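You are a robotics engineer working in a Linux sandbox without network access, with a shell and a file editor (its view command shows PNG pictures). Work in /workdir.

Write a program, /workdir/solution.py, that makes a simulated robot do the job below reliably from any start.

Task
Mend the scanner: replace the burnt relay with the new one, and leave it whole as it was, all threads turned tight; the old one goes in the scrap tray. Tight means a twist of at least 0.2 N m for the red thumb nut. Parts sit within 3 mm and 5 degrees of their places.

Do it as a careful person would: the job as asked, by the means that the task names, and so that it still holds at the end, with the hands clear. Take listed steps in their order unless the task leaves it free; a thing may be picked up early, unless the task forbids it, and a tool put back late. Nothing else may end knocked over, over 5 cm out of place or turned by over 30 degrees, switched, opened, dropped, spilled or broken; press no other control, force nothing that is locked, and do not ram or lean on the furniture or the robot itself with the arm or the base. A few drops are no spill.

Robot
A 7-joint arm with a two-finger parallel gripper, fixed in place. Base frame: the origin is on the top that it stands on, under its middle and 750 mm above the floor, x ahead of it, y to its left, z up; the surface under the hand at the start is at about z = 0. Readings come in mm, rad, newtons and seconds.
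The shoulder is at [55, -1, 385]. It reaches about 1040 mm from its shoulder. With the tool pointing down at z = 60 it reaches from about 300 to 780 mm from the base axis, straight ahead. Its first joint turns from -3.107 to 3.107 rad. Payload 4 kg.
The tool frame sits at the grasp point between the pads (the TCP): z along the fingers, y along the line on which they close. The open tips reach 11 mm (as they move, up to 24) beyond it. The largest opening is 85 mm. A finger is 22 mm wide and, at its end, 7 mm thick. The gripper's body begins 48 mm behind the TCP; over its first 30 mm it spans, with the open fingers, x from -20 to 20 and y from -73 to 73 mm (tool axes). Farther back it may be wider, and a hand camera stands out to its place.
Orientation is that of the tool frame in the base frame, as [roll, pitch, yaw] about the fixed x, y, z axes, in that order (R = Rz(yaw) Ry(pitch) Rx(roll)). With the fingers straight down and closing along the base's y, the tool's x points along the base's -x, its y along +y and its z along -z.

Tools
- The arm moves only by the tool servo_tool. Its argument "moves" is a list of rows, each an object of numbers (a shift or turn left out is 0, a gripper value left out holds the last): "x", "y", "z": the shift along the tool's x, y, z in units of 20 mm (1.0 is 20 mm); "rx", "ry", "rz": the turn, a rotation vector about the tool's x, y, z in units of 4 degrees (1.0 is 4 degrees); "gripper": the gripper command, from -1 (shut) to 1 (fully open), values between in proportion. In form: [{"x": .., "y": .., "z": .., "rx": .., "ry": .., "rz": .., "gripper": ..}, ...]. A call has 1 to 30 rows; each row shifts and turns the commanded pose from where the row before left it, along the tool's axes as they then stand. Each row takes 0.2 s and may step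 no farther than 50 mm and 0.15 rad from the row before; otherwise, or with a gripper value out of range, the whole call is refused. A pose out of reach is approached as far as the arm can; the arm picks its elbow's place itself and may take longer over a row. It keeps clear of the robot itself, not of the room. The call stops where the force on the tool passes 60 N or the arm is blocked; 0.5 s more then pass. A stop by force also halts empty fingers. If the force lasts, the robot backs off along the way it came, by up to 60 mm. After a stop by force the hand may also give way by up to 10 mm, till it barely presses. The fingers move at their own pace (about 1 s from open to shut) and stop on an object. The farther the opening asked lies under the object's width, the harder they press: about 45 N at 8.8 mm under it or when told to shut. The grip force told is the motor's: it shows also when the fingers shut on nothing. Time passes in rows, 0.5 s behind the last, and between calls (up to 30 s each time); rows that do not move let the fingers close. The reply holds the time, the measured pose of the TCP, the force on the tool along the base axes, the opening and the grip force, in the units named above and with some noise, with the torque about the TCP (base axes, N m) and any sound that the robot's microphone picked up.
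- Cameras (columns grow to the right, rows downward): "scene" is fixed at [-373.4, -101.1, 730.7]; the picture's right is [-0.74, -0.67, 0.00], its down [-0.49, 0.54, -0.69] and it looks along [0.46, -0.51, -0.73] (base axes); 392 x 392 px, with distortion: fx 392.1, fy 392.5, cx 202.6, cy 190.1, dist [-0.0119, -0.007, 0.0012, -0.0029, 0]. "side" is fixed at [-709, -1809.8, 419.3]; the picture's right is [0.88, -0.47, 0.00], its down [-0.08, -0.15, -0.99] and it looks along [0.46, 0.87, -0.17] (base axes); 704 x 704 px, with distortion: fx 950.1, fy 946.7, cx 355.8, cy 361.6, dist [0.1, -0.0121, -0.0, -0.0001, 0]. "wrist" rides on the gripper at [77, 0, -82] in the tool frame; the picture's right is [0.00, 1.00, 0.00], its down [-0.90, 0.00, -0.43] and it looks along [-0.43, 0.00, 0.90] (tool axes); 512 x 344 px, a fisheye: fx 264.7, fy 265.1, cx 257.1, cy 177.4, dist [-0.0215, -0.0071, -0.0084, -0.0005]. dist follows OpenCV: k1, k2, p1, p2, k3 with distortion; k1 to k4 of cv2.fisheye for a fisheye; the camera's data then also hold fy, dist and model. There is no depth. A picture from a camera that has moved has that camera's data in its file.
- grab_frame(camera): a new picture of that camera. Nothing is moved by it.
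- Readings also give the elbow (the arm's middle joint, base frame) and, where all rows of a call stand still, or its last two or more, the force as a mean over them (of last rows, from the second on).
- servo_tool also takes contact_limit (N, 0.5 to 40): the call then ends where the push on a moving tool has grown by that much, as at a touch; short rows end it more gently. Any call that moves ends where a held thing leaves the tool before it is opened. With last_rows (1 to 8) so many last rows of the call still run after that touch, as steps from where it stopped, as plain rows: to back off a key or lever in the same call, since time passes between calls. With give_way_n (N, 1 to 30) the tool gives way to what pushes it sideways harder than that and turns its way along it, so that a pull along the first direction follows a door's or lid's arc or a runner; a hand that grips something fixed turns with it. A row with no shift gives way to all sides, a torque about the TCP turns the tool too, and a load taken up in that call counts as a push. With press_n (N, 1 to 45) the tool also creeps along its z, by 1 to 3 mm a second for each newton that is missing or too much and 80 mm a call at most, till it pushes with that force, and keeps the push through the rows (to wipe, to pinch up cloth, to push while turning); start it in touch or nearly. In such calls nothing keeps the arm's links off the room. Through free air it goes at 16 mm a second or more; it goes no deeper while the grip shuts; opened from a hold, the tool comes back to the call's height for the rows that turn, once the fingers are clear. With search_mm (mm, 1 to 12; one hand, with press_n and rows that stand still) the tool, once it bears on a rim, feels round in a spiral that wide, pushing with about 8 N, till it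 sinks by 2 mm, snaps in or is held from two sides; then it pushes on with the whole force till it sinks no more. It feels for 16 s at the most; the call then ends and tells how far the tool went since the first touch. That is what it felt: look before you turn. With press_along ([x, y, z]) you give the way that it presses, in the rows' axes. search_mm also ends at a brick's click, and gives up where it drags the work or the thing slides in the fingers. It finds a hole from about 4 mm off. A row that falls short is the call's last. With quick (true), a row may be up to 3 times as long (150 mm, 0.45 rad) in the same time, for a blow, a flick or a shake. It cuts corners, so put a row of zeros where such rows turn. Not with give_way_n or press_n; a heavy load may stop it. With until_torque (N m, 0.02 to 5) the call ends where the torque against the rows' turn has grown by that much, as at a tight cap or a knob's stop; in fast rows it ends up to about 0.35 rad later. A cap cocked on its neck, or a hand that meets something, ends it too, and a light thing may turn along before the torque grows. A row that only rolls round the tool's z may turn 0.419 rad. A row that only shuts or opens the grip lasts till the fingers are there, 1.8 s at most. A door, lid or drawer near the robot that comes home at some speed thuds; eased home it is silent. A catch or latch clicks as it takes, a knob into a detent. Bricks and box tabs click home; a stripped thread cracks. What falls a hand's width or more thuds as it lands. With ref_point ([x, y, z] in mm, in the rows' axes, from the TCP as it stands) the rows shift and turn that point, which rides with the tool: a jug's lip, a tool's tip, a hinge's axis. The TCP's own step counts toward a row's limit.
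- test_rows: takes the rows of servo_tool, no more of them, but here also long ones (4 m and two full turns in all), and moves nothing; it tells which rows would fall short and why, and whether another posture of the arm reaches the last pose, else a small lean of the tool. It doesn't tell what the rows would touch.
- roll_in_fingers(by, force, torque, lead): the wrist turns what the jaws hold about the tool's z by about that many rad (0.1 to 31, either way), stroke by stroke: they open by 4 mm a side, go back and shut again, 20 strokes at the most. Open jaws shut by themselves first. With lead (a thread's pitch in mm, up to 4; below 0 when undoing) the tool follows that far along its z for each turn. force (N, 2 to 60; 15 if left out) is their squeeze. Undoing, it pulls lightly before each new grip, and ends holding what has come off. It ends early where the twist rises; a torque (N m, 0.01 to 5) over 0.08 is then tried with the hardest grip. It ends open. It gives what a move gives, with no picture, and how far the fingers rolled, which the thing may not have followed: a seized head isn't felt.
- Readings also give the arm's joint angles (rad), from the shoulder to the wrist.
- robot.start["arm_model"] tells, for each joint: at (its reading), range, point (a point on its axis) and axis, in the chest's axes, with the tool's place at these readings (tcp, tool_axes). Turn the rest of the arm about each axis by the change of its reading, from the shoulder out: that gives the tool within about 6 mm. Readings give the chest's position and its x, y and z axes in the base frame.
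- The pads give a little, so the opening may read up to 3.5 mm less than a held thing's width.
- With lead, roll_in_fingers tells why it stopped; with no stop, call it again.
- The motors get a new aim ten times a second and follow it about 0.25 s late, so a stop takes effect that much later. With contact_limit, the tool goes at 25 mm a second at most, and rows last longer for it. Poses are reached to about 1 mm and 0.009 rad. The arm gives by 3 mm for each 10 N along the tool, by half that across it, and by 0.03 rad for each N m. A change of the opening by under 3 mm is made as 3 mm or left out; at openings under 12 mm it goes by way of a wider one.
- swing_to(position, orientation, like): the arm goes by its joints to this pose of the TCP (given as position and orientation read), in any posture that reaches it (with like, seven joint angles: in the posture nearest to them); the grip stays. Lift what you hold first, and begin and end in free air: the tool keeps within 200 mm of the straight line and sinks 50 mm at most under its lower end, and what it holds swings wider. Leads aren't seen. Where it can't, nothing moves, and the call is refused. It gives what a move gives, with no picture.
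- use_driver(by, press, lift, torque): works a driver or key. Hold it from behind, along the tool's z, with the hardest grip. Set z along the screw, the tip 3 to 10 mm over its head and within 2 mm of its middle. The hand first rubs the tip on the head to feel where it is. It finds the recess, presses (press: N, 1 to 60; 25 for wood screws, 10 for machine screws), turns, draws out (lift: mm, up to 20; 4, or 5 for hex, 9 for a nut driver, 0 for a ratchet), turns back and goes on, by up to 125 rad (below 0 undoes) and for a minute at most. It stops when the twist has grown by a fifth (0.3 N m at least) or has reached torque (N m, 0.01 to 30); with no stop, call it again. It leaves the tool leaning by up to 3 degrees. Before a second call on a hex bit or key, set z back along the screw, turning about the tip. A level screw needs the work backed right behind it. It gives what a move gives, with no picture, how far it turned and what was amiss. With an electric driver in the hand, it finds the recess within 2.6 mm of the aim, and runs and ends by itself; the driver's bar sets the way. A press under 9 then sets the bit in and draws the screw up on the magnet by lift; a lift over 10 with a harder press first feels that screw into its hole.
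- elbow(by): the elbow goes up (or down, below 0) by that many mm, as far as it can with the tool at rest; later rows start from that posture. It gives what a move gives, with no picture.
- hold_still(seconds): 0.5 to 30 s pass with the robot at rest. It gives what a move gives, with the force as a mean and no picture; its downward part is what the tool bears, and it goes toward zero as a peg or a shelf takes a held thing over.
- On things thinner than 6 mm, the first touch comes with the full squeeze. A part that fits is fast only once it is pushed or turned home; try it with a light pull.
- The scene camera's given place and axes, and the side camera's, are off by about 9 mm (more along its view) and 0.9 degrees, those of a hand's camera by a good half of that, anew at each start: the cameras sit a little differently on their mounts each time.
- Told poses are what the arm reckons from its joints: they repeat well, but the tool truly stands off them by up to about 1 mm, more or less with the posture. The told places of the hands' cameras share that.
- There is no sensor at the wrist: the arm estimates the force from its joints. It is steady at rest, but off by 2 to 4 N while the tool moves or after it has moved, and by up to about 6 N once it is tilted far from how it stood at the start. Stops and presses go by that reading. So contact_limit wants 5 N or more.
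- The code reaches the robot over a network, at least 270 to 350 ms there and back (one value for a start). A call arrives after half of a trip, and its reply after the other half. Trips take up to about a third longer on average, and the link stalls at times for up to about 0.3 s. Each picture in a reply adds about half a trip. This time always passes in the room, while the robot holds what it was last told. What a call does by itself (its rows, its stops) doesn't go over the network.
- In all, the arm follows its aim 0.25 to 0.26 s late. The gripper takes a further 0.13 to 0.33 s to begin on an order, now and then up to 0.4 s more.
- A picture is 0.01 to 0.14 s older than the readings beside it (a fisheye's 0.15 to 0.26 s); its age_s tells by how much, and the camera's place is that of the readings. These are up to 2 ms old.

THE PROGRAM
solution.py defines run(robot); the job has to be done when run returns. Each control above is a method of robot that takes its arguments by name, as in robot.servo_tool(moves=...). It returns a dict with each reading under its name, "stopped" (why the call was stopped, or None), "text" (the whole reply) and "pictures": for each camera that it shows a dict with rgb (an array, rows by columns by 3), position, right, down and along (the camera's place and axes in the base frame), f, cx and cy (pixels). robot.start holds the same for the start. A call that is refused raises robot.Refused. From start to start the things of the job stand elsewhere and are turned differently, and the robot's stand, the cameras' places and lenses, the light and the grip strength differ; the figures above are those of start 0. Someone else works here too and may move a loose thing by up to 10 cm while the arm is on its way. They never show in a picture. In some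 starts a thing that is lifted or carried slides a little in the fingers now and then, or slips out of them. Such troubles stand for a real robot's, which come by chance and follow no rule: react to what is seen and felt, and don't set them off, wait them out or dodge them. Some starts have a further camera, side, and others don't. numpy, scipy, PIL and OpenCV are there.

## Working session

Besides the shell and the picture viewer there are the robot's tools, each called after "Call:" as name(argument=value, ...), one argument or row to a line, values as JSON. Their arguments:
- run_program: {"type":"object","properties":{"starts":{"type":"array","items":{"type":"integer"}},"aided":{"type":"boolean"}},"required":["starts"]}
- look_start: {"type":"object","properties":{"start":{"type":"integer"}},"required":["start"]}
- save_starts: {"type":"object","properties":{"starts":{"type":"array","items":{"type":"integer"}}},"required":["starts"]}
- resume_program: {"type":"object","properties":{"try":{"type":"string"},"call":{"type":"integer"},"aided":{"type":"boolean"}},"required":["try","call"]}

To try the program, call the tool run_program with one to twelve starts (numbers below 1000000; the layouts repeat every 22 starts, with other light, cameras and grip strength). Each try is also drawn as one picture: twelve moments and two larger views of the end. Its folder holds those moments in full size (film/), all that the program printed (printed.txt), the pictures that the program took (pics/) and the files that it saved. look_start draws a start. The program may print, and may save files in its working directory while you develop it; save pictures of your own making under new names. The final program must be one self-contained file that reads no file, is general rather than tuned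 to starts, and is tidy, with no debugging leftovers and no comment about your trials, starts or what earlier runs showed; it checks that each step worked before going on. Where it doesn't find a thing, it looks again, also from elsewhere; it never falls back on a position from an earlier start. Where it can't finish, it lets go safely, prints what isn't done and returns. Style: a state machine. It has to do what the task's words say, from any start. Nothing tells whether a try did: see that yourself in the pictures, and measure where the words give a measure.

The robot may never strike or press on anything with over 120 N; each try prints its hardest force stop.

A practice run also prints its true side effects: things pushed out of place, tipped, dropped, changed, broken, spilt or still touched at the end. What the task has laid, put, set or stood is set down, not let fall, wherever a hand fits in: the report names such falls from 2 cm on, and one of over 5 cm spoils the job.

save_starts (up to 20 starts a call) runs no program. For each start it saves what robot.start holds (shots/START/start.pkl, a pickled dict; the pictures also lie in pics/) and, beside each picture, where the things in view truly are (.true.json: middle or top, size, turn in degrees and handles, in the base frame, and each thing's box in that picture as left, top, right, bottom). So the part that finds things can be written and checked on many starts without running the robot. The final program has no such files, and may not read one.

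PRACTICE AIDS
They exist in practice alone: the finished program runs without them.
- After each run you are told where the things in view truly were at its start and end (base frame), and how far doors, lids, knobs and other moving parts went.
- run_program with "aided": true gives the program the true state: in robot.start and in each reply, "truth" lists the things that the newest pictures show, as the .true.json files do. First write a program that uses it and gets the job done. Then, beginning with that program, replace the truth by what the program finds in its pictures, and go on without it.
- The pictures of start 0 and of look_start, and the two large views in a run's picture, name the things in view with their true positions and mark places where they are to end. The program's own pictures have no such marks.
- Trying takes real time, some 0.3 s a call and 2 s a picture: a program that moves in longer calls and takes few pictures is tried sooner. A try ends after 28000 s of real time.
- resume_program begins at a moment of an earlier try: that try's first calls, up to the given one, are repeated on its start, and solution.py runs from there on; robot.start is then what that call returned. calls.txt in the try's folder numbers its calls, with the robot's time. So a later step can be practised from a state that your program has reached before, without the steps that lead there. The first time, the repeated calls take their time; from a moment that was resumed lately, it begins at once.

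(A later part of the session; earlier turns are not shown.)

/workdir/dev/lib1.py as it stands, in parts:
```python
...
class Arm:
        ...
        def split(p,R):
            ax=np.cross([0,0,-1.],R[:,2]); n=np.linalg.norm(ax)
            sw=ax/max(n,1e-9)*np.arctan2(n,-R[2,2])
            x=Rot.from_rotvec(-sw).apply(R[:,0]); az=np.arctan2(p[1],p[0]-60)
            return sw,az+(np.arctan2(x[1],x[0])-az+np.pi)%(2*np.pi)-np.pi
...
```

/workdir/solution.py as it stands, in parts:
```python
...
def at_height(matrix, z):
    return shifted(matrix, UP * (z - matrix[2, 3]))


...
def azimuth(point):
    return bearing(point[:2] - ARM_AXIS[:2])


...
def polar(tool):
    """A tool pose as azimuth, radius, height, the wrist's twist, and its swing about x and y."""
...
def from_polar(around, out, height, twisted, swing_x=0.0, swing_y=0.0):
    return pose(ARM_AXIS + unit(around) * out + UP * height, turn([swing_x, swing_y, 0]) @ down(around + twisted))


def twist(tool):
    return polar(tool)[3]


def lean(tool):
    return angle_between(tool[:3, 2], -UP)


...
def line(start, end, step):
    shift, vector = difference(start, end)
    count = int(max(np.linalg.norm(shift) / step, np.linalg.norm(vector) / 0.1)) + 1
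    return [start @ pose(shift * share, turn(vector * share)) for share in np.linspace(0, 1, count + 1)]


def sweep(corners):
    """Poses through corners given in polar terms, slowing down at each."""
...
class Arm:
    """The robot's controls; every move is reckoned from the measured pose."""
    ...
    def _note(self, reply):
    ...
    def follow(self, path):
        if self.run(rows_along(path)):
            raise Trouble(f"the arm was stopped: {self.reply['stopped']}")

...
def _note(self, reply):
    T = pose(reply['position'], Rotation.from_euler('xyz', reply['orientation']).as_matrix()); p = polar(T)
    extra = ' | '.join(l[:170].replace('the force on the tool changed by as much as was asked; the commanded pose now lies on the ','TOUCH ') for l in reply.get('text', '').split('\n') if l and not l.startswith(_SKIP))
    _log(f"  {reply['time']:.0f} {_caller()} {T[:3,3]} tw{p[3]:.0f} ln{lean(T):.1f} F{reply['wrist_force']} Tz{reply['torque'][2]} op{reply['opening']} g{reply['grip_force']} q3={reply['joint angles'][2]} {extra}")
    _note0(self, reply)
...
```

```bash
cd /workdir; for n in 1 3 4 5 6 7 8 9 10; do echo START $n; awk '/^== /{p=/mount new/} /^!!/{if(p)print; next} p' runs/016_start$n/log.txt | grep -E 'in hand|wiggle|!!|lower<mount' | tail -n +2 | sed -e 's/  */ /g' -e 's/q3=[^ ]* //' -e "s/row's line.*//" -e 's/op2.* g4[0-9.]*//' -e 's/in hand new relay//' -e 's/the tool went since the first touch://' | cut -c1-190; done
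```

```text
START 1
 590 feel<lower<mount [ 85.7 325. 74.8] tw-57 ln0.1 F[-1.0, -0.6, 1.1] Tz0.25  
 598 feel<lower<mount [ 85.2 325.1 65.1] tw-57 ln0.6 F[-3.1, 1.7, 2.9] Tz0.14  stopped in row 3: TOUCH 
 599 feel<lower<mount [ 85.2 325.1 64.7] tw-57 ln0.4 F[-2.4, 1.9, 2.1] Tz0.05  stopped in row 2: TOUCH 
 608 wiggle_in<mount [ 85.1 324.6 58.6] tw-57 ln0.4 F[-2.6, 0.3, 4.0] Tz-0.11   [0.1, -0.6, -5.8] | heard: snap | stopped in row 3: it sank and bears again, or is held from two sides; the co
  ok=True q0.74 d[-0.34 0.27 0. ] [0.05 0.19 0.03] now [-0.42 -0.15 35.71] at [ 84.83 324.36 22.89 0.2 0.34 -151.11]
START 3
 523 feel<lower<mount [ 356.9 -138.9 75. ] tw34 ln0.9 F[-1.0, 0.6, -1.0] Tz-0.08  
 530 feel<lower<mount [ 356.3 -138.9 66.4] tw34 ln0.6 F[1.0, -0.3, 1.9] Tz-0.11  stopped in row 3: TOUCH 
 532 feel<lower<mount [ 356. -139. 66.1] tw34 ln0.8 F[0.5, 0.3, 1.9] Tz-0.11  stopped in row 2: TOUCH 
 539 wiggle_in<mount [ 356.2 -138.7 59.8] tw34 ln0.7 F[-0.5, 1.2, 1.1] Tz-0.18   [0.2, 0.2, -5.6] | heard: snap | stopped in row 3: it sank and bears again, or is held from two sides; the co
  ok=True q0.74 d[0.45 0.13 0. ] [ 0.02 -0.13 0.05] now [ 0.5 -0.37 35.96] at [ 357. -138.51 23.85 0.18 -0.22 -171.27]
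START 4
 566 feel<lower<mount [363.9 191.3 76.1] tw69 ln0.5 F[-0.5, 0.8, 1.2] Tz0.16  
 573 feel<lower<mount [364.4 190.6 65.9] tw69 ln0.5 F[0.1, -0.3, 2.7] Tz0.06  stopped in row 4: TOUCH 
 575 feel<lower<mount [364.2 190.8 66.1] tw69 ln0.7 F[0.3, -0.4, 1.9] Tz0.1  stopped in row 2: TOUCH 
 582 wiggle_in<mount [364.2 191. 59.9] tw69 ln1.3 F[0.9, -0.2, 1.7] Tz0.11   [0.0, 0.2, -5.9] | heard: snap | stopped in row 3: it sank and bears again, or is held from two sides; the comman
  ok=True q0.72 d[ 0.81 0.1 -0. ] [ 0.03 0.27 -0.03] now [ 0.36 -0.04 36.59] at [364. 190.54 23.32 -0.54 -0.28 -78.69]
START 5
 537 feel<lower<mount [381.6 -98.5 75.4] tw12 ln0.5 F[-0.9, 0.2, -1.1] Tz0.15  
 544 feel<lower<mount [381. -98.6 66.3] tw12 ln0.0 F[0.1, 0.8, 0.8] Tz0.02  stopped in row 3: TOUCH 
 546 feel<lower<mount [381. -98.6 66.2] tw12 ln0.0 F[0.4, 1.2, 0.9] Tz0.08  stopped in row 2: TOUCH 
 563 wiggle_in<mount [381.8 -97.5 63.8] tw12 ln1.4 F[-5.4, -12.3, 7.7] Tz0.29   [0.6, 1.1, -2.3]
  ok=True q0.75 d[-0.1 0.25 0. ] [ 0.03 -0.18 0.06] now [-0.84 0.17 36.19] at [380.42 -98.3 27.63 1.09 -0.84 174.94]
!! mount: the new relay did not go down to its seat
  ok=True q0.75 d[-0.63 -0.04 0. ] [ 0.05 0.33 -0.16] now [-1.47 0.13 36.19] at [378.97 -98.56 65.61 -0.23 0.29 175.22]
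 577 feel<lower<mount [381.3 -98.4 75.6] tw12 ln0.4 F[0.3, 1.1, -1.3] Tz0.34  
 585 feel<lower<mount [381.2 -98.7 66. ] tw12 ln0.2 F[0.0, 0.4, 0.9] Tz0.17  stopped in row 4: TOUCH 
 586 feel<lower<mount [381.3 -98.5 66. ] tw12 ln0.4 F[0.2, 0.6, 1.0] Tz0.18  stopped in row 2: TOUCH 
 592 wiggle_in<mount [381.2 -98.3 59.9] tw13 ln0.4 F[0.1, 0.5, 0.3] Tz0.1   [-0.2, -0.1, -5.8] | heard: snap | stopped in row 3: it sank and bears again, or is held from two sides; the comma
  ok=True q0.76 d[ 0.48 -0.01 0. ] [ 0.01 0.02 -0.1 ] now [-0.99 0.12 36.19] at [380.12 -98.57 23.71 0.22 0.14 175.61]
START 6
 560 feel<lower<mount [382.1 211.1 75.5] tw66 ln0.8 F[0.5, 1.2, 0.9] Tz0.08  
 563 feel<lower<mount [382.4 210.6 66.9] tw67 ln0.5 F[0.6, 0.6, 3.3] Tz-0.02  stopped in row 3: TOUCH 
 565 feel<lower<mount [382.2 210.6 66.9] tw67 ln0.7 F[0.3, 0.7, 3.4] Tz-0.03  stopped in row 2: TOUCH 
 573 wiggle_in<mount [382.6 211.1 61. ] tw66 ln1.1 F[1.4, 0.4, 2.7] Tz0.08   [0.0, 0.3, -5.6] | heard: snap | stopped in row 3: it sank and bears again, or is held from two sides; the comman
  ok=True q0.67 d[ 0.68 -0.22 0. ] [-0.03 0.05 -0.04] now [ 1.06 -0.48 36.07] at [382.48 211.64 24.92 0.3 -0.5 -80.18]
START 7
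 548 feel<lower<mount [372. 111.3 75.9] tw-34 ln0.5 F[1.4, -0.2, -0.1] Tz0.08  
 557 feel<lower<mount [372.1 111.8 67. ] tw-34 ln0.5 F[-0.2, 0.2, 2.3] Tz0.07  stopped in row 4: TOUCH 
 559 feel<lower<mount [371.9 111.4 66.5] tw-34 ln0.7 F[-0.1, 0.4, 2.3] Tz0.03  stopped in row 2: TOUCH 
 566 wiggle_in<mount [371.7 111.8 60.5] tw-34 ln0.9 F[0.7, -0.1, 2.0] Tz-0.02   [-0.1, 0.1, -5.8] | heard: snap | stopped in row 3: it sank and bears again, or is held from two sides; the co
  ok=True q0.75 d[0.01 0.08 0. ] [ 0.01 -0.23 0. ] now [-0.1 0.07 36.84] at [372.04 111.43 23.66 0.22 0.12 165.5 ]
START 8
 565 feel<lower<mount [ 418.7 -151.2 75.6] tw0 ln0.7 F[0.3, -1.2, 3.2] Tz0.25  
 576 feel<lower<mount [ 418.4 -150.3 66.6] tw1 ln0.3 F[-0.5, -1.2, 2.7] Tz0.18  stopped in row 3: TOUCH 
 577 feel<lower<mount [ 418.5 -150.1 66.4] tw1 ln0.8 F[0.4, -1.2, 4.0] Tz0.1  stopped in row 2: TOUCH 
 589 wiggle_in<mount [ 418.5 -151.1 60.5] tw2 ln0.3 F[0.0, 1.3, 2.2] Tz0.11   [-0.2, -0.8, -5.7] | heard: snap | stopped in row 3: it sank and bears again, or is held from two sides; the com
  ok=True q0.73 d[-0.12 -0.12 -0. ] [-0.03 -0.14 0. ] now [-0.89 -0.01 36.47] at [ 417.67 -150.99 24.03 0.13 -0.49 158.88]
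START 9
 580 feel<lower<mount [297.3 365.7 74.8] tw-67 ln0.2 F[-0.7, 0.6, -2.6] Tz-0.19  
 587 feel<lower<mount [297.1 365.1 66.1] tw-66 ln0.3 F[-1.3, -0.5, 0.3] Tz-0.12  stopped in row 4: TOUCH 
 588 feel<lower<mount [297.3 365.5 65.8] tw-67 ln0.2 F[-1.8, 0.1, -0.3] Tz0.0  stopped in row 2: TOUCH 
 598 wiggle_in<mount [296.1 366.5 63.5] tw-67 ln2.6 F[-0.7, 2.4, -0.3] Tz-0.01   [-1.5, 0.9, -2.3] | stopped in row 3: it sank and bears again, or is held from two sides; the commanded pose 
  ok=True q0.74 d[0.34 0.2 0. ] [0.02 0.03 0.07] now [ 0. 0.07 36.05] at [297.39 365.49 27.48 1.11 2.39 170.19]
!! mount: the new relay did not go down to its seat
  ok=True q0.73 d[-0.25 -0.35 0. ] [-0.12 0.01 0.01] now [-0.25 -0.27 36.05] at [296.69 365.33 65.25 -0.09 0.22 170.52]
 610 feel<lower<mount [298.1 365.1 75.3] tw-67 ln0.2 F[-0.3, 1.2, -1.4] Tz-0.07  
 617 feel<lower<mount [297.5 365.7 65.9] tw-67 ln0.2 F[-1.7, 1.6, -1.4] Tz-0.09  stopped in row 4: TOUCH 
 619 feel<lower<mount [297.5 365.5 65.9] tw-67 ln0.2 F[-2.8, 0.5, -1.6] Tz-0.06  stopped in row 2: TOUCH 
 627 wiggle_in<mount [296.9 365.4 60.2] tw-67 ln0.8 F[-1.2, 0.4, -0.3] Tz0.02   [-0.5, -0.3, -5.6] | heard: snap | stopped in row 3: it sank and bears again, or is held from two sides; the c
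  ok=True q0.66 d[0.5 0.15 0. ] [ 0.03 -0.12 0.04] now [ 0.25 -0.13 36.05] at [297.69 365.53 24.15 -0.12 0.79 170.02]
START 10
 504 feel<lower<mount [346.1 99.5 76.9] tw50 ln1.0 F[-1.6, -0.3, 0.3] Tz0.02  
 512 feel<lower<mount [346.6 99.5 67. ] tw50 ln1.2 F[0.0, -0.5, 3.0] Tz0.05  stopped in row 3: TOUCH 
 514 feel<lower<mount [346.7 99.6 66.5] tw50 ln0.9 F[0.4, 0.0, 1.9] Tz-0.09  stopped in row 2: TOUCH 
 518 wiggle_in<mount [346.3 99.6 61.2] tw50 ln1.1 F[0.2, 0.2, 0.9] Tz-0.15   [-0.3, 0.1, -5.3] | heard: snap | stopped in row 3: it sank and bears again, or is held from two sides; the comma
  ok=True q0.69 d[ 0.47 0.3 -0. ] [ 0.03 -0.41 0.1 ] now [-1.02 0.27 37.2 ] at [ 346.59 99.11 23.99 0.14 -0.19 -110.66]
```

```bash
cd /workdir; for n in 11 12 1 6; do echo START $n; grep -o -E 'tw-?[0-9]+ ln[0-9]+|q3=[-0-9.]+' runs/016_start$n/log.txt | paste - - | sed -e 's/ ln0//' -e 's/tw//' -e 's/\tq3=/:/' -e 's/\(\.[0-9]\)[0-9]*$/\1/' | uniq | head -75 | tr '\n' ' '; echo; done
```

```text
START 11
-162:0.7 -6 ln14:-0.0 -0 ln14:-0.0 0 ln15:-0.1 -135:0.1 -45:-0.2 45:-0.7 135:-1.0 50:-0.7 -50:-0.4 28:-0.6 28:-0.7 -61 ln1:-0.4 -61 ln1:-0.3 -62 ln1:-0.3 -61 ln1:-0.3 29:-0.6 29 ln6:-0.3 29 ln6:-0.5 50:-0.7 -50:-0.3 -60:-0.3 -60:-0.1 31 ln57:0.2 31 ln58:0.2 32 ln57:0.2 31 ln57:0.2 31 ln58:0.2 31 ln57:0.2 59 ln29:1.1 60 ln29:1.1 50:1.0 -35:1.6 -35:1.7 39:1.6 0:1.6 -0:1.6 -48:1.6 52:0.7 -48:1.7 52:1.7 -48:1.7 52:1.7 -48:1.7 52:1.7 -48:1.7 52:0.7 -48:1.6 52:0.7 -48:1.6 -48:1.7 52:1.7 -49:1.8 -49:1.7 52:1.7 -49 ln1:1.7 -49:1.6 52:0.7 -49:1.6 -49:1.7 -49:1.6 52:0.7 -49:1.7 -48:1.7 52 ln1:1.0 -49:1.6 -48:1.7 -49:1.7 52:1.7 -49:1.7 -48:1.7 52:0.9 -48:1.6 52:0.7 -48:1.7 
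START 12
103:-0.0 -0 ln15:0.5 -0 ln15:0.6 -135:0.7 -45:0.2 45:-0.1 135:-0.5 50:-0.2 -50:0.2 -71:0.3 -70:0.2 -160 ln28:-0.7 -79 ln59:-0.2 -79 ln60:-0.1 -79 ln60:-0.2 -50:-0.8 41:-1.6 49:-1.7 0:-1.7 0:-1.6 -0:-1.6 -80:-1.0 78:-1.8 -80:-0.4 -79:-0.5 -80:-0.4 78:-1.8 -80:-0.5 78:-1.8 -80:-0.5 78:-1.8 -80:-0.5 78:-1.8 -80:-0.5 78:-1.8 -80:-0.5 78:-1.8 -80:-0.5 78:-1.8 -80:-0.5 78:-1.9 -80:-0.5 78:-1.9 -80:-0.5 78:-1.8 -80:-0.5 78:-1.9 -80:-0.5 78:-1.9 -80:-0.5 78:-1.9 78:-1.8 -9:-1.5 -10:-1.5 -9:-1.5 49:-1.7 -0:-1.6 0:-1.6 -61:-1.1 60:-1.6 -60:-0.6 60:-1.7 -60:-0.6 60:-1.7 -60:-0.6 60:-1.7 -60:-0.7 60:-1.7 -60:-0.6 60:-1.7 -60:-0.6 -59:-0.6 -60:-0.6 60:-1.7 -60:-0.7 
START 1
71:-0.4 -0 ln15:0.0 -0 ln15:-0.0 -135:-0.0 -45:-0.5 45:-0.9 135:-1.2 50:-0.8 -50:-0.5 42:-0.8 131 ln30:-0.7 132 ln30:-0.6 131 ln30:-0.6 132 ln30:-0.6 131 ln30:-0.6 61 ln29:-0.6 61 ln32:-0.5 50:-0.7 -50:-0.3 -29:-0.4 -29:-0.3 62 ln59:-1.3 63 ln59:-1.3 29 ln29:-0.7 28 ln30:-0.7 28 ln29:-0.7 50:-0.9 -50:-0.5 -60:-0.6 -20:-0.8 -20:-0.6 -20:-0.5 -130:-0.0 90:-1.2 -130:-0.0 90:-1.0 -131:-0.0 -130:-0.0 91:-1.2 -131:-0.1 -130:-0.1 91:-1.0 -131:-0.1 -130:-0.1 91:-1.1 -130:-0.1 90:-1.2 -130:-0.1 90:-1.1 -131:-0.1 -130:-0.1 91:-1.2 -131:-0.1 90:-1.2 -131:-0.1 -130:-0.1 91:-1.0 90:-1.0 90:-1.1 -86:-0.3 -154:0.0 -154:-0.0 -154:0.0 -60:-0.4 0:-0.7 -0:-0.5 -130:0.0 130:-1.1 -130:0.3 130:-0.9 -131:0.4 -130:0.4 131:-0.9 -131:0.4 -130:0.4 
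START 6
151:-0.5 0 ln14:0.0 0 ln15:0.0 -135:0.1 -45:-0.2 45:-0.6 135:-1.0 50:-0.6 -50:-0.3 -44:-0.3 -134 ln2:-0.0 -133 ln2:-0.0 -134 ln2:-0.0 -90:-0.1 -50:-0.3 50:-0.7 -1:-0.5 -92 ln59:0.2 -92 ln60:0.2 -44 ln29:-0.5 -44 ln27:-0.5 -50:-0.3 50:-0.7 69:-0.9 0:-0.6 0:-0.4 -0:-0.4 -130:0.0 130:-1.0 -131:0.4 -130:0.3 130:-0.9 -131:0.4 -130:0.4 131:-0.9 -131:0.4 -130:0.4 130:-0.9 -130:0.4 130:-0.9 -130:0.4 130:-0.9 -130:0.4 130:-0.9 -130:0.4 130:-0.9 -131:0.4 -130:0.4 131:-0.9 130:-1.0 -3:-0.4 69:-0.8 0:-0.5 -0:-0.5 0:-0.5 -130:0.0 130:-1.2 -130:0.3 130:-1.0 -130:0.4 131:-0.9 -130:0.6 130:-0.8 -130:0.7 130:-0.8 -131:0.8 130:-0.7 -130:0.8 131:-0.8 -130:0.8 130:-0.7 -130:0.8 130:-0.7 130:-0.8 -8:-0.1 
```

```bash
cd /workdir; grep -E '^ *[0-9]+ (14[0-9]|15[0-9])\.' runs/016_start11/calls.txt; grep -E '^  1[345][0-9] ' runs/016_start11/log.txt | cut -c1-120; echo; grep -n 'ln5\|ln6\|ln2[0-9]' runs/016_start12/log.txt | cut -c1-110 | tail -8
cat src/*.py > solution.py; cat >> solution.py <<'EOF'

def run(robot):
    np.set_printoptions(precision=2, suppress=True)
    arm = Arm(robot)
    def show(t): print(t, arm.tool[:3,3], round(twist(arm.tool)), round(lean(arm.tool)), arm.reply['joint angles'], arm.reply['time'], [l for l in arm.reply.get('text','').split('\n') if 'reach' in l or 'stopped' in l or 'swing' in l])
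    show('start')
    arm.follow(line(arm.tool, at_height(arm.tool, 300), 40)); show('up')
    around = azimuth(arm.tool[:3,3])
    goal = from_polar(around, 450, 330, 0)
    like = [-np.radians(around), 0.4, 0, 1.6, 0, 1.1, 0]
    print(robot.start.get('arm_model'))
    arm._note(robot.swing_to(position=list(goal[:3,3]), orientation=list(Rotation.from_matrix(goal[:3,:3]).as_euler('xyz')), like=like)); show('swung')
    print(arm.reply['text'])
    arm.follow(sweep([polar(arm.tool), polar(from_polar(around, 450, 200, 130))])); show('tw')
    arm._note(robot.elbow(by=300)); show('elbow')
    arm.follow(sweep([polar(arm.tool), polar(from_polar(around, 450, 200, 0))])); show('tw')
EOF
```

```text
55 141.2 s servo_tool
56 141.6 s grab_frame
57 144.9 s servo_tool
58 146.5 s servo_tool
59 148.0 s servo_tool
60 149.5 s servo_tool
61 152.7 s servo_tool
62 153.0 s grab_frame
63 157.0 s servo_tool
64 157.4 s grab_frame
  130 steer<reach_for<stand_relay [346.6 293.5  23.2] tw31 ln57.8 F[-0.9, -3.5, -1.4] Tz0.01 op43.6 g0.1 q3=0.239 
  132 steer<reach_for<stand_relay [347.7 294.   24.3] tw31 ln58.1 F[-0.3, -3.2, -1.5] Tz-0.11 op43.6 g0.1 q3=0.237 
  134 take<stand_relay [347.5 293.9  24.3] tw31 ln58.1 F[-0.6, -3.1, -1.0] Tz-0.11 op27.9 g45.9 q3=0.237 
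  136 feel<draw_up<stand_relay [347.8 294.1  44.4] tw31 ln57.9 F[0.2, -3.9, -2.6] Tz-0.18 op27.9 g45.8 q3=0.255 
  141 set_down<leave_on_bench<stand_relay [587.9 315.1  74.8] tw59 ln29.7 F[1.9, -0.1, 1.0] Tz-0.12 op27.9 g46.1 q3=1.13
  145 feel<lower<set_down [587.6 316.   31.5] tw60 ln29.7 F[0.0, -0.8, 2.2] Tz-0.06 op27.9 g46.0 q3=1.126 stopped in row
  146 feel<lower<set_down [587.8 316.2  31.6] tw60 ln29.7 F[0.9, -0.9, 1.7] Tz-0.09 op27.9 g45.4 q3=1.127 stopped in row
  148 open<let_go<leave_on_bench [587.8 316.2  31.5] tw60 ln29.7 F[1.4, -0.4, 0.6] Tz-0.09 op42.8 g0.0 q3=1.127 
  150 leave_on_bench<stand_relay [587.6 316.8  76.3] tw60 ln29.7 F[1.6, 0.9, 0.6] Tz-0.04 op42.8 g0.1 q3=1.147 
  153 look_from<look_closely<find [588.2 300.1 121.6] tw50 ln0.2 F[0.2, -0.6, -0.8] Tz0.01 op42.8 g0.0 q3=1.03 
  157 look_from<look_closely<find [588.6 299.8 121.2] tw-35 ln0.2 F[-0.1, -0.7, -0.2] Tz-0.07 op42.8 g0.1 q3=1.627 out o

38:  78 steer<reach_for<stand_relay [397.5 354.2  29.1] tw-160 ln28.9 F[-0.1, -0.8, 0.9] Tz0.23 op42.0 g0.1 q3
39:  80 take<stand_relay [397.2 354.2  29.1] tw-160 ln28.9 F[-0.1, -0.6, 1.3] Tz0.22 op28.5 g41.7 q3=-0.784 
40:  82 feel<draw_up<stand_relay [396.9 353.8  48.7] tw-160 ln28.9 F[0.9, -1.2, -1.1] Tz0.16 op28.5 g41.7 q3=-
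41:  88 set_down<leave_on_bench<stand_relay [602.5 182.4  70.6] tw-79 ln59.9 F[1.4, 0.2, 2.8] Tz0.04 op28.5 g4
45:  96 feel<lower<set_down [601.6 181.9  26.2] tw-79 ln60.6 F[-0.1, 0.6, 4.1] Tz0.19 op28.5 g42.3 q3=-0.192 s
46:  97 feel<lower<set_down [601.5 182.1  26.2] tw-79 ln60.5 F[-1.3, 0.4, 2.9] Tz0.29 op27.9 g42.1 q3=-0.192 s
47:  99 open<let_go<leave_on_bench [601.5 182.1  26.2] tw-79 ln60.6 F[-0.6, 0.6, 2.3] Tz0.27 op44.1 g0.0 q3=-0
48:  100 leave_on_bench<stand_relay [601.9 181.6  71.4] tw-79 ln60.4 F[1.1, 0.4, 0.0] Tz-0.03 op44.1 g0.0 q3=-
```

Call:
resume_program(
  try="016_start11",
  call=60,
)

```text
start 11: the program ran to its end; ended at 175 s after 5 calls; force stops 0; side effects: none; picture: runs/017_start11/film.png
truly, at the start (base frame, mm): relay scanner middle [489.0, 167.0, 54.0], turned 61.0 degrees; orange hold-down bar middle [489.0, 167.0, 63.0], turned 61.0 degrees; driver board middle [489.0, 167.0, 81.0], turned 61.0 degrees; shield plate middle [489.0, 167.0, 101.0], turned 61.0 degrees; blue relay middle [463.0, 120.0, 39.0], turned 61.0 degrees; blue relay middle [480.0, 151.0, 39.0], turned 61.0 degrees; new relay middle [565.0, 467.0, 8.0], turned -19.0 degrees; blue relay middle [515.0, 214.0, 39.0], turned 61.0 degrees; red thumb nut middle [446.0, 90.0, 103.0], turned 61.0 degrees; red thumb nut middle [531.0, 244.0, 103.0], turned 61.0 degrees; burnt relay middle [497.0, 183.0, 39.0], turned 61.0 degrees; scrap tray top [449.0, 365.0, 4.0], turned -145.0 degrees
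truly, at the end (base frame, mm): relay scanner middle [489.0, 167.0, 54.0], turned 61.0 degrees; orange hold-down bar middle [489.0, 167.0, 63.0], turned 61.0 degrees; driver board middle [489.0, 167.0, 81.0], turned 61.0 degrees; shield plate middle [489.0, 167.0, 101.0], turned 61.0 degrees; blue relay middle [463.0, 120.0, 39.0], turned 61.0 degrees; blue relay middle [480.0, 151.0, 39.0], turned 61.0 degrees; new relay middle [588.0, 302.0, 16.0], turned 90.0 degrees; blue relay middle [515.0, 214.0, 39.0], turned 61.0 degrees; red thumb nut middle [446.0, 90.0, 103.0], turned 61.0 degrees; red thumb nut middle [531.0, 244.0, 103.0], turned 61.0 degrees; burnt relay middle [497.0, 183.0, 39.0], turned 61.0 degrees; scrap tray top [449.0, 365.0, 4.0], turned -145.0 degrees; scrap tray middle [449.0, 365.0, 15.0], turned -145.0 degrees; scanner leaflet middle [253.0, 415.0, 133.0], turned 44.0 degrees; relay holder middle [684.0, 319.0, 8.0], turned 56.0 degrees
start [587.8 316.8  76.4] 60 30 [0.974, 1.504, 1.147, 0.604, 2.436, -1.604, -2.011] 149.5 []
up [587.8 316.5 298.9] 59 30 [0.871, 1.253, 1.22, 0.309, 2.489, -2.014, -1.981] 152.4 []
{'at': [0.16232, 0.58765, 0.7751, 1.54636, -0.43197, 1.18595, -2.44782], 'range': [[-3.05433, 3.05433], [-2.19911, 2.19911], [-3.05433, 3.05433], [0.03491, 2.53073], [-3.05433, 3.05433], [-2.04204, 2.04204], [-3.05433, 3.05433]], 'point': [[60.0, 0.0, -128.3], [60.9, -5.3, 0.0], [177.0, 7.3, 175.1], [295.1, 31.2, 347.7], [446.6, -87.1, 266.9], [522.2, -149.7, 227.1], [522.3, -149.6, 59.7]], 'axis': [[0.0, 0.0, 1.0], [-0.1616, 0.9869, 0.0], [-0.5472, -0.0896, -0.8322], [0.4593, 0.7991, -0.388], [-0.7129, 0.5922, 0.3757], [0.639, 0.7692, 0.0], [0.0002, -0.0001, 1.0]], 'slides': [False, False, False, False, False, False, False], 'tcp':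 [522.2, -149.6, -82.4], 'tool_axes': [[-1.0, -0.0005, 0.0002], [-0.0005, 1.0, 0.0001], [-0.0002, 0.0001, -1.0]]}
swung [446.  231.8 329.5] 0 0 [0.106, 0.489, -0.654, 1.585, 0.316, 1.178, -0.291] 162.6 []
time: 162.6
position: [446.0, 231.8, 329.5]
orientation: [3.14, 0.002, 0.537]
wrist_force: [-0.1, -0.6, -0.9]
torque: [0.03, 0.27, 0.0]
opening: 42.8
grip_force: 0.0
joint angles: [0.106, 0.489, -0.654, 1.585, 0.316, 1.178, -0.291]
elbow: [254.0, 13.9, 758.0]
chest position: [0.0, 0.1, 384.7]
chest axes: [[1.0, 0.0, 0.0], [0.0, 1.0, 0.0], [0.0, 0.0, 1.0]]
tw [446.3 232.  200.3] 130 0 [-0.094, 0.887, -1.086, 1.765, 0.895, 1.073, 1.496] 168.1 []
elbow [445.5 231.9 200.4] 130 0 [0.3, 0.618, -0.353, 1.782, 0.283, 0.792, 2.016] 170.6 ['out of reach, approached as far as the arm can: row 1']
tw [445.5 231.5 200. ] 0 0 [0.731, 0.588, 0.286, 1.805, -0.227, 0.778, 0.213] 175.2 []
```

```bash
cd /workdir; for n in 4 7 8; do echo START $n; grep -B9 -m1 '!!' runs/016_start$n/log.txt | grep -v '    pic' | sed -e 's/  */ /g' -e 's/q3=[^ ]* //' -e "s/row's line.*//" | cut -c1-200;  grep -A16 -m1 '!!' runs/016_start$n/log.txt | grep 'in hand' | sed -e 's/  */ /g'; done; echo START 2; grep -B5 -A14 'bar slipped' runs/016_start2/log.txt | sed -e 's/  */ /g' -e 's/q3=[^ ]* //' | cut -c1-200; grep 'in hand' runs/016_start2/log.txt | sed -e 's/  */ /g' | cut -c1-120
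```

```text
START 4
 740 steer<mount [368.4 173.5 138.9] tw72 ln0.5 F[-0.3, -1.4, -1.9] Tz0.14 op12.0 g43.8 
 741 steer<mount [367.4 172. 138.2] tw72 ln0.4 F[0.2, -0.8, -1.3] Tz0.11 op12.0 g43.7 
 742 steer<mount [367.7 172.2 139.7] tw72 ln0.1 F[-0.3, -0.5, -2.2] Tz0.13 op12.0 g44.1 
 743 feel<lower<mount [368.1 173.3 131.2] tw72 ln0.2 F[-0.6, -0.4, -0.4] Tz0.1 op12.0 g42.9 
 745 feel<lower<mount [368.8 172.9 124.7] tw72 ln0.2 F[-1.1, 0.8, 1.7] Tz-0.04 op12.0 g44.1 stopped in row 3: TOUCH 
 746 feel<lower<mount [368.5 173. 124.1] tw72 ln0.2 F[0.2, 0.1, -1.5] Tz-0.08 op12.0 g43.8 stopped in row 2: TOUCH 
 fit SHIELD measure_in_hand<mount q0.80 d[ 0.16 -0.19 0. 0.03 0.22 0.08] at [368.46 173.75 94.6 0.2 0.12 101.57]
 in hand shield plate ok=True q0.80 d[0.16 0.19 0. ] [ 0.03 -0.22 -0.08] now [ 0.63 0.16 29.5 ] at [368.46 173.75 94.6 0.2 0.12 101.57]
!! mount: the shield plate did not go down to its seat
 in hand shield plate ok=True q0.86 d[-0.45 0.02 -0. ] [ 0.03 -0.03 0.08] now [ 0.18 0.18 29.5 ] at [367.58 171.91 126.9 0.17 -0.02 101.48]
START 7
 667 steer<mount [353.8 115.9 137.7] tw-36 ln0.3 F[0.6, -0.1, 0.3] Tz-0.11 op22.1 g45.6 
 668 steer<mount [354.1 115.8 137.5] tw-36 ln0.5 F[0.9, 0.0, 0.0] Tz0.07 op22.1 g45.9 
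 670 feel<lower<mount [354.9 115.1 130.2] tw-36 ln0.4 F[0.8, 0.0, 0.4] Tz0.06 op22.1 g46.0 
 671 feel<lower<mount [354.9 115. 122.9] tw-36 ln0.4 F[0.5, 0.1, -0.6] Tz0.09 op22.1 g46.0 stopped in row 3: TOUCH 
 672 feel<lower<mount [355. 115.1 121.4] tw-36 ln0.3 F[-0.7, 0.1, -1.1] Tz0.0 op22.1 g46.1 stopped in row 2: TOUCH 
 674 feel<lower<mount [355.1 115.2 121.6] tw-36 ln0.3 F[-0.9, 0.2, -1.3] Tz0.14 op22.1 g45.6 stopped in row 2: TOUCH 
 fit DRIVER measure_in_hand<mount q0.78 d[ 0.52 -0.23 0. -0.05 -0.14 -0.06] at [355.37 115.1 93.4 0.19 0.02 165.56]
 in hand driver board ok=True q0.78 d[-0.53 -0.23 0. ] [ 0.05 -0.14 0.06] now [ 0.15 0.07 28.2 ] at [355.37 115.1 93.4 0.19 0.02 165.56]
!! mount: the driver board did not go down to its seat
 in hand driver board ok=True q0.61 d[ 0.78 -0.04 -0.71] [0.02 0.34 0.16] now [ 0.92 0.04 27.49] at [356.37 115.23 127.22 -0.23 0.36 165.45]
START 8
 688 steer<mount [ 401.7 -144.3 138.5] tw1 ln0.5 F[-1.2, -1.1, 0.8] Tz0.18 op22.0 g45.0 
 689 steer<mount [ 401.3 -144.1 138.1] tw0 ln0.7 F[0.2, 0.9, 1.6] Tz0.08 op22.0 g44.4 
 690 steer<mount [ 401.7 -143.6 138. ] tw1 ln0.5 F[0.4, 0.5, 2.1] Tz0.03 op22.0 g45.1 
 691 feel<lower<mount [ 400.9 -143.8 131.3] tw1 ln0.5 F[0.7, 0.1, 0.0] Tz-0.11 op22.0 g43.8 
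 693 feel<lower<mount [ 401.2 -144.7 123. ] tw1 ln0.9 F[-1.1, -0.5, 1.4] Tz0.04 op22.0 g44.9 stopped in row 4: TOUCH 
 694 feel<lower<mount [ 401.1 -144.7 123. ] tw1 ln0.5 F[-1.4, 1.1, 0.0] Tz-0.13 op22.0 g44.7 stopped in row 2: TOUCH 
 fit DRIVER measure_in_hand<mount q0.62 d[ 0.36 0.05 0. 0.06 -1.26 0.06] at [ 400.67 -144.65 94.2 -0.03 -1.37 158.04]
 in hand driver board ok=True q0.73 d[-0.35 0.06 -0.65] [-0.17 -2.1 -0.04] now [-0.21 -0.04 28.16] at [ 400.68 -144.66 94.85 0.07 -2.21 158. ]
!! mount: the driver board did not go down to its seat
 in hand driver board ok=True q0.75 d[-0.17 0.53 0. ] [-0.06 -0.03 0.09] now [-0.37 0.49 28.16] at [ 402.32 -144.3 127.75 -0.39 0.16 157.81]
START 2
 877 steer<reach_for<fetch [284.4 158.3 25.8] tw-81 ln0.1 F[-1.3, -0.3, 0.8] Tz0.0 op36.8 g0.1 
 878 take<fetch [284.3 158.4 26.2] tw-81 ln0.1 F[-0.8, -0.4, 0.7] Tz0.0 op22.0 g47.8 
 880 feel<draw_up<fetch [283.5 158.8 35.5] tw-81 ln0.1 F[0.2, -0.2, -1.0] Tz-0.02 op22.0 g48.0 
== mount hold-down bar
 882 look_from<scanner_views<measure_scanner [291.3 162.1 170.5] tw-77 ln0.1 F[-1.3, -0.3, -0.3] Tz-0.03 op0.0 g38.7 heard: thud | stopped in row 8: the held thing left the tool; the commanded pose is
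!! mount: the hold-down bar slipped out of the fingers
 884 open<back_off [291.3 162. 170.3] tw-77 ln0.2 F[-0.2, 0.2, -0.1] Tz-0.03 op36.0 g0.2 
 886 feel<draw_up<back_off [291.8 162.4 191.1] tw-77 ln0.2 F[-1.3, 0.8, 1.4] Tz-0.02 op36.0 g0.0 
== search hold-down bar
 889 look_from<look_closely<find [297. 166.4 105.4] tw-50 ln0.1 F[-0.4, -0.6, 1.2] Tz-0.02 op36.0 g0.0 
 pic 87 look_from<look_closely<find op36.0
 894 look_from<look_closely<find [296.8 166.2 107.5] tw50 ln0.1 F[-1.0, 1.0, 1.1] Tz0.01 op36.0 g0.0 
 pic 88 look_from<look_closely<find op36.0
 locate BAR spot<look_closely<find q0.49 at [310.31 172.14 0. 0. 0. 134.88]
 900 look_from<overview<find [480.9 370.5 334.4] tw-0 ln14.7 F[-0.6, 0.3, -0.4] Tz-0.09 op36.0 g0.0 
 pic 89 look_from<overview<find op36.0
 903 look_from<overview<find [307.5 217.3 334.4] tw-0 ln15.3 F[-0.4, -0.3, -0.1] Tz-0.08 op36.0 g0.0 
 pic 90 look_from<overview<find op36.0
 locate BAR spot<find<search q0.66 at [303.09 180.1 0. 0. 0. 134.73]
 910 look_from<look_closely<find [303.5 180. 105.5] tw-50 ln0.3 F[0.0, -0.7, 0.5] Tz-0.12 op36.0 g0.0 
 in hand new relay ok=True q0.88 d[-2.28 -0.29 0. ] [ 0.05 -0.03 -0.16] now [ 0.34 -0.16 34.1 ] at [ 611.43 166.33 46.2 
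 in hand first thumb nut ok=True q0.95 d[ 0.7 0.17 -0. ] [ 0.02 -0.1 -0. ] now [ 0.67 -0.02 25.9 ] at [500.81 416.09 45.
 in hand shield plate ok=True q0.94 d[0.61 0.03 0. ] [ 0.05 -0.11 0.32] now [ 0.83 -0.37 29.7 ] at [ 460.66 191.28 44.9 
 in hand driver board ok=True q0.78 d[-0.88 -0.2 0. ] [-0.04 -0.1 -0.36] now [-1.1 -0.21 28. ] at [ 483.27 112.05 44.29 
 in hand hold-down bar ok=True q0.97 d[-0.56 0.07 -0. ] [-0.05 -0.25 -0.15] now [-0.96 0.11 26.3 ] at [283.75 159.92 43.
 in hand new relay ok=True q0.82 d[-1.34 0.61 0. ] [ 0.08 -0.05 -0.04] now [ 1.14 0.22 33.54] at [ 611.65 167.6 45.71 0.
 in hand new relay ok=True q0.72 d[ 0.54 -0.05 -0. ] [-0.01 0. -0.05] now [ 0.22 -0.1 36.35] at [ 409.13 304.86 65.65 -0
 in hand new relay ok=True q0.76 d[-1.25 -0.03 3.95] [ 0.06 3.34 -0.08] now [-1.03 -0.13 40.31] at [ 407.93 304.11 25.91
 in hand hold-down bar ok=True q0.97 d[0.28 0.24 0. ] [-0.01 0.7 -0.05] now [-1.09 -0.13 26.4 ] at [ 392.94 294.33 126.4
 in hand hold-down bar ok=True q0.95 d[-0.13 0. 0. ] [-0.04 0.17 -0.04] now [-1.23 -0.13 26.4 ] at [ 394.45 294.75 58.72
 in hand hold-down bar ok=True q0.98 d[-0.49 0.02 0. ] [-0.04 -0.55 -0.06] now [-1.72 -0.11 26.4 ] at [ 393.53 293.49 12
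 in hand hold-down bar ok=True q0.96 d[0.36 0.14 0. ] [-0.03 0.48 0.05] now [-1.35 0.03 26.4 ] at [ 394.67 294.26 85.81 
 in hand hold-down bar ok=True q0.98 d[ 0.1 -0.03 0. ] [-0. 0.27 -0.02] now [-1.25 0.01 26.4 ] at [282.98 160.37 44.72 0
 in hand hold-down bar ok=True q0.97 d[-0.28 0.47 -0. ] [0.02 0.62 0.05] now [-0.66 -0.03 25.9 ] at [ 393.24 294.2 127.2
 in hand hold-down bar ok=True q0.94 d[ 0.07 -0.03 -0. ] [-0. 0.26 -0.04] now [-0.59 -0.06 25.9 ] at [ 394.44 293.91 58.
 in hand hold-down bar ok=True q0.97 d[0.11 0.37 0. ] [-0. 0.15 -0.03] now [-0.48 0.31 25.9 ] at [ 393.54 293.46 126.11 
 in hand hold-down bar ok=True q0.97 d[ 0.15 -0.49 0. ] [-0.05 0.03 0. ] now [-0.34 -0.18 25.9 ] at [ 394.46 294.94 58.7
 in hand hold-down bar ok=True q0.98 d[-0.08 0.22 0. ] [-0.01 0.03 -0.02] now [-0.41 0.04 25.9 ] at [283.48 159.55 44.71
```

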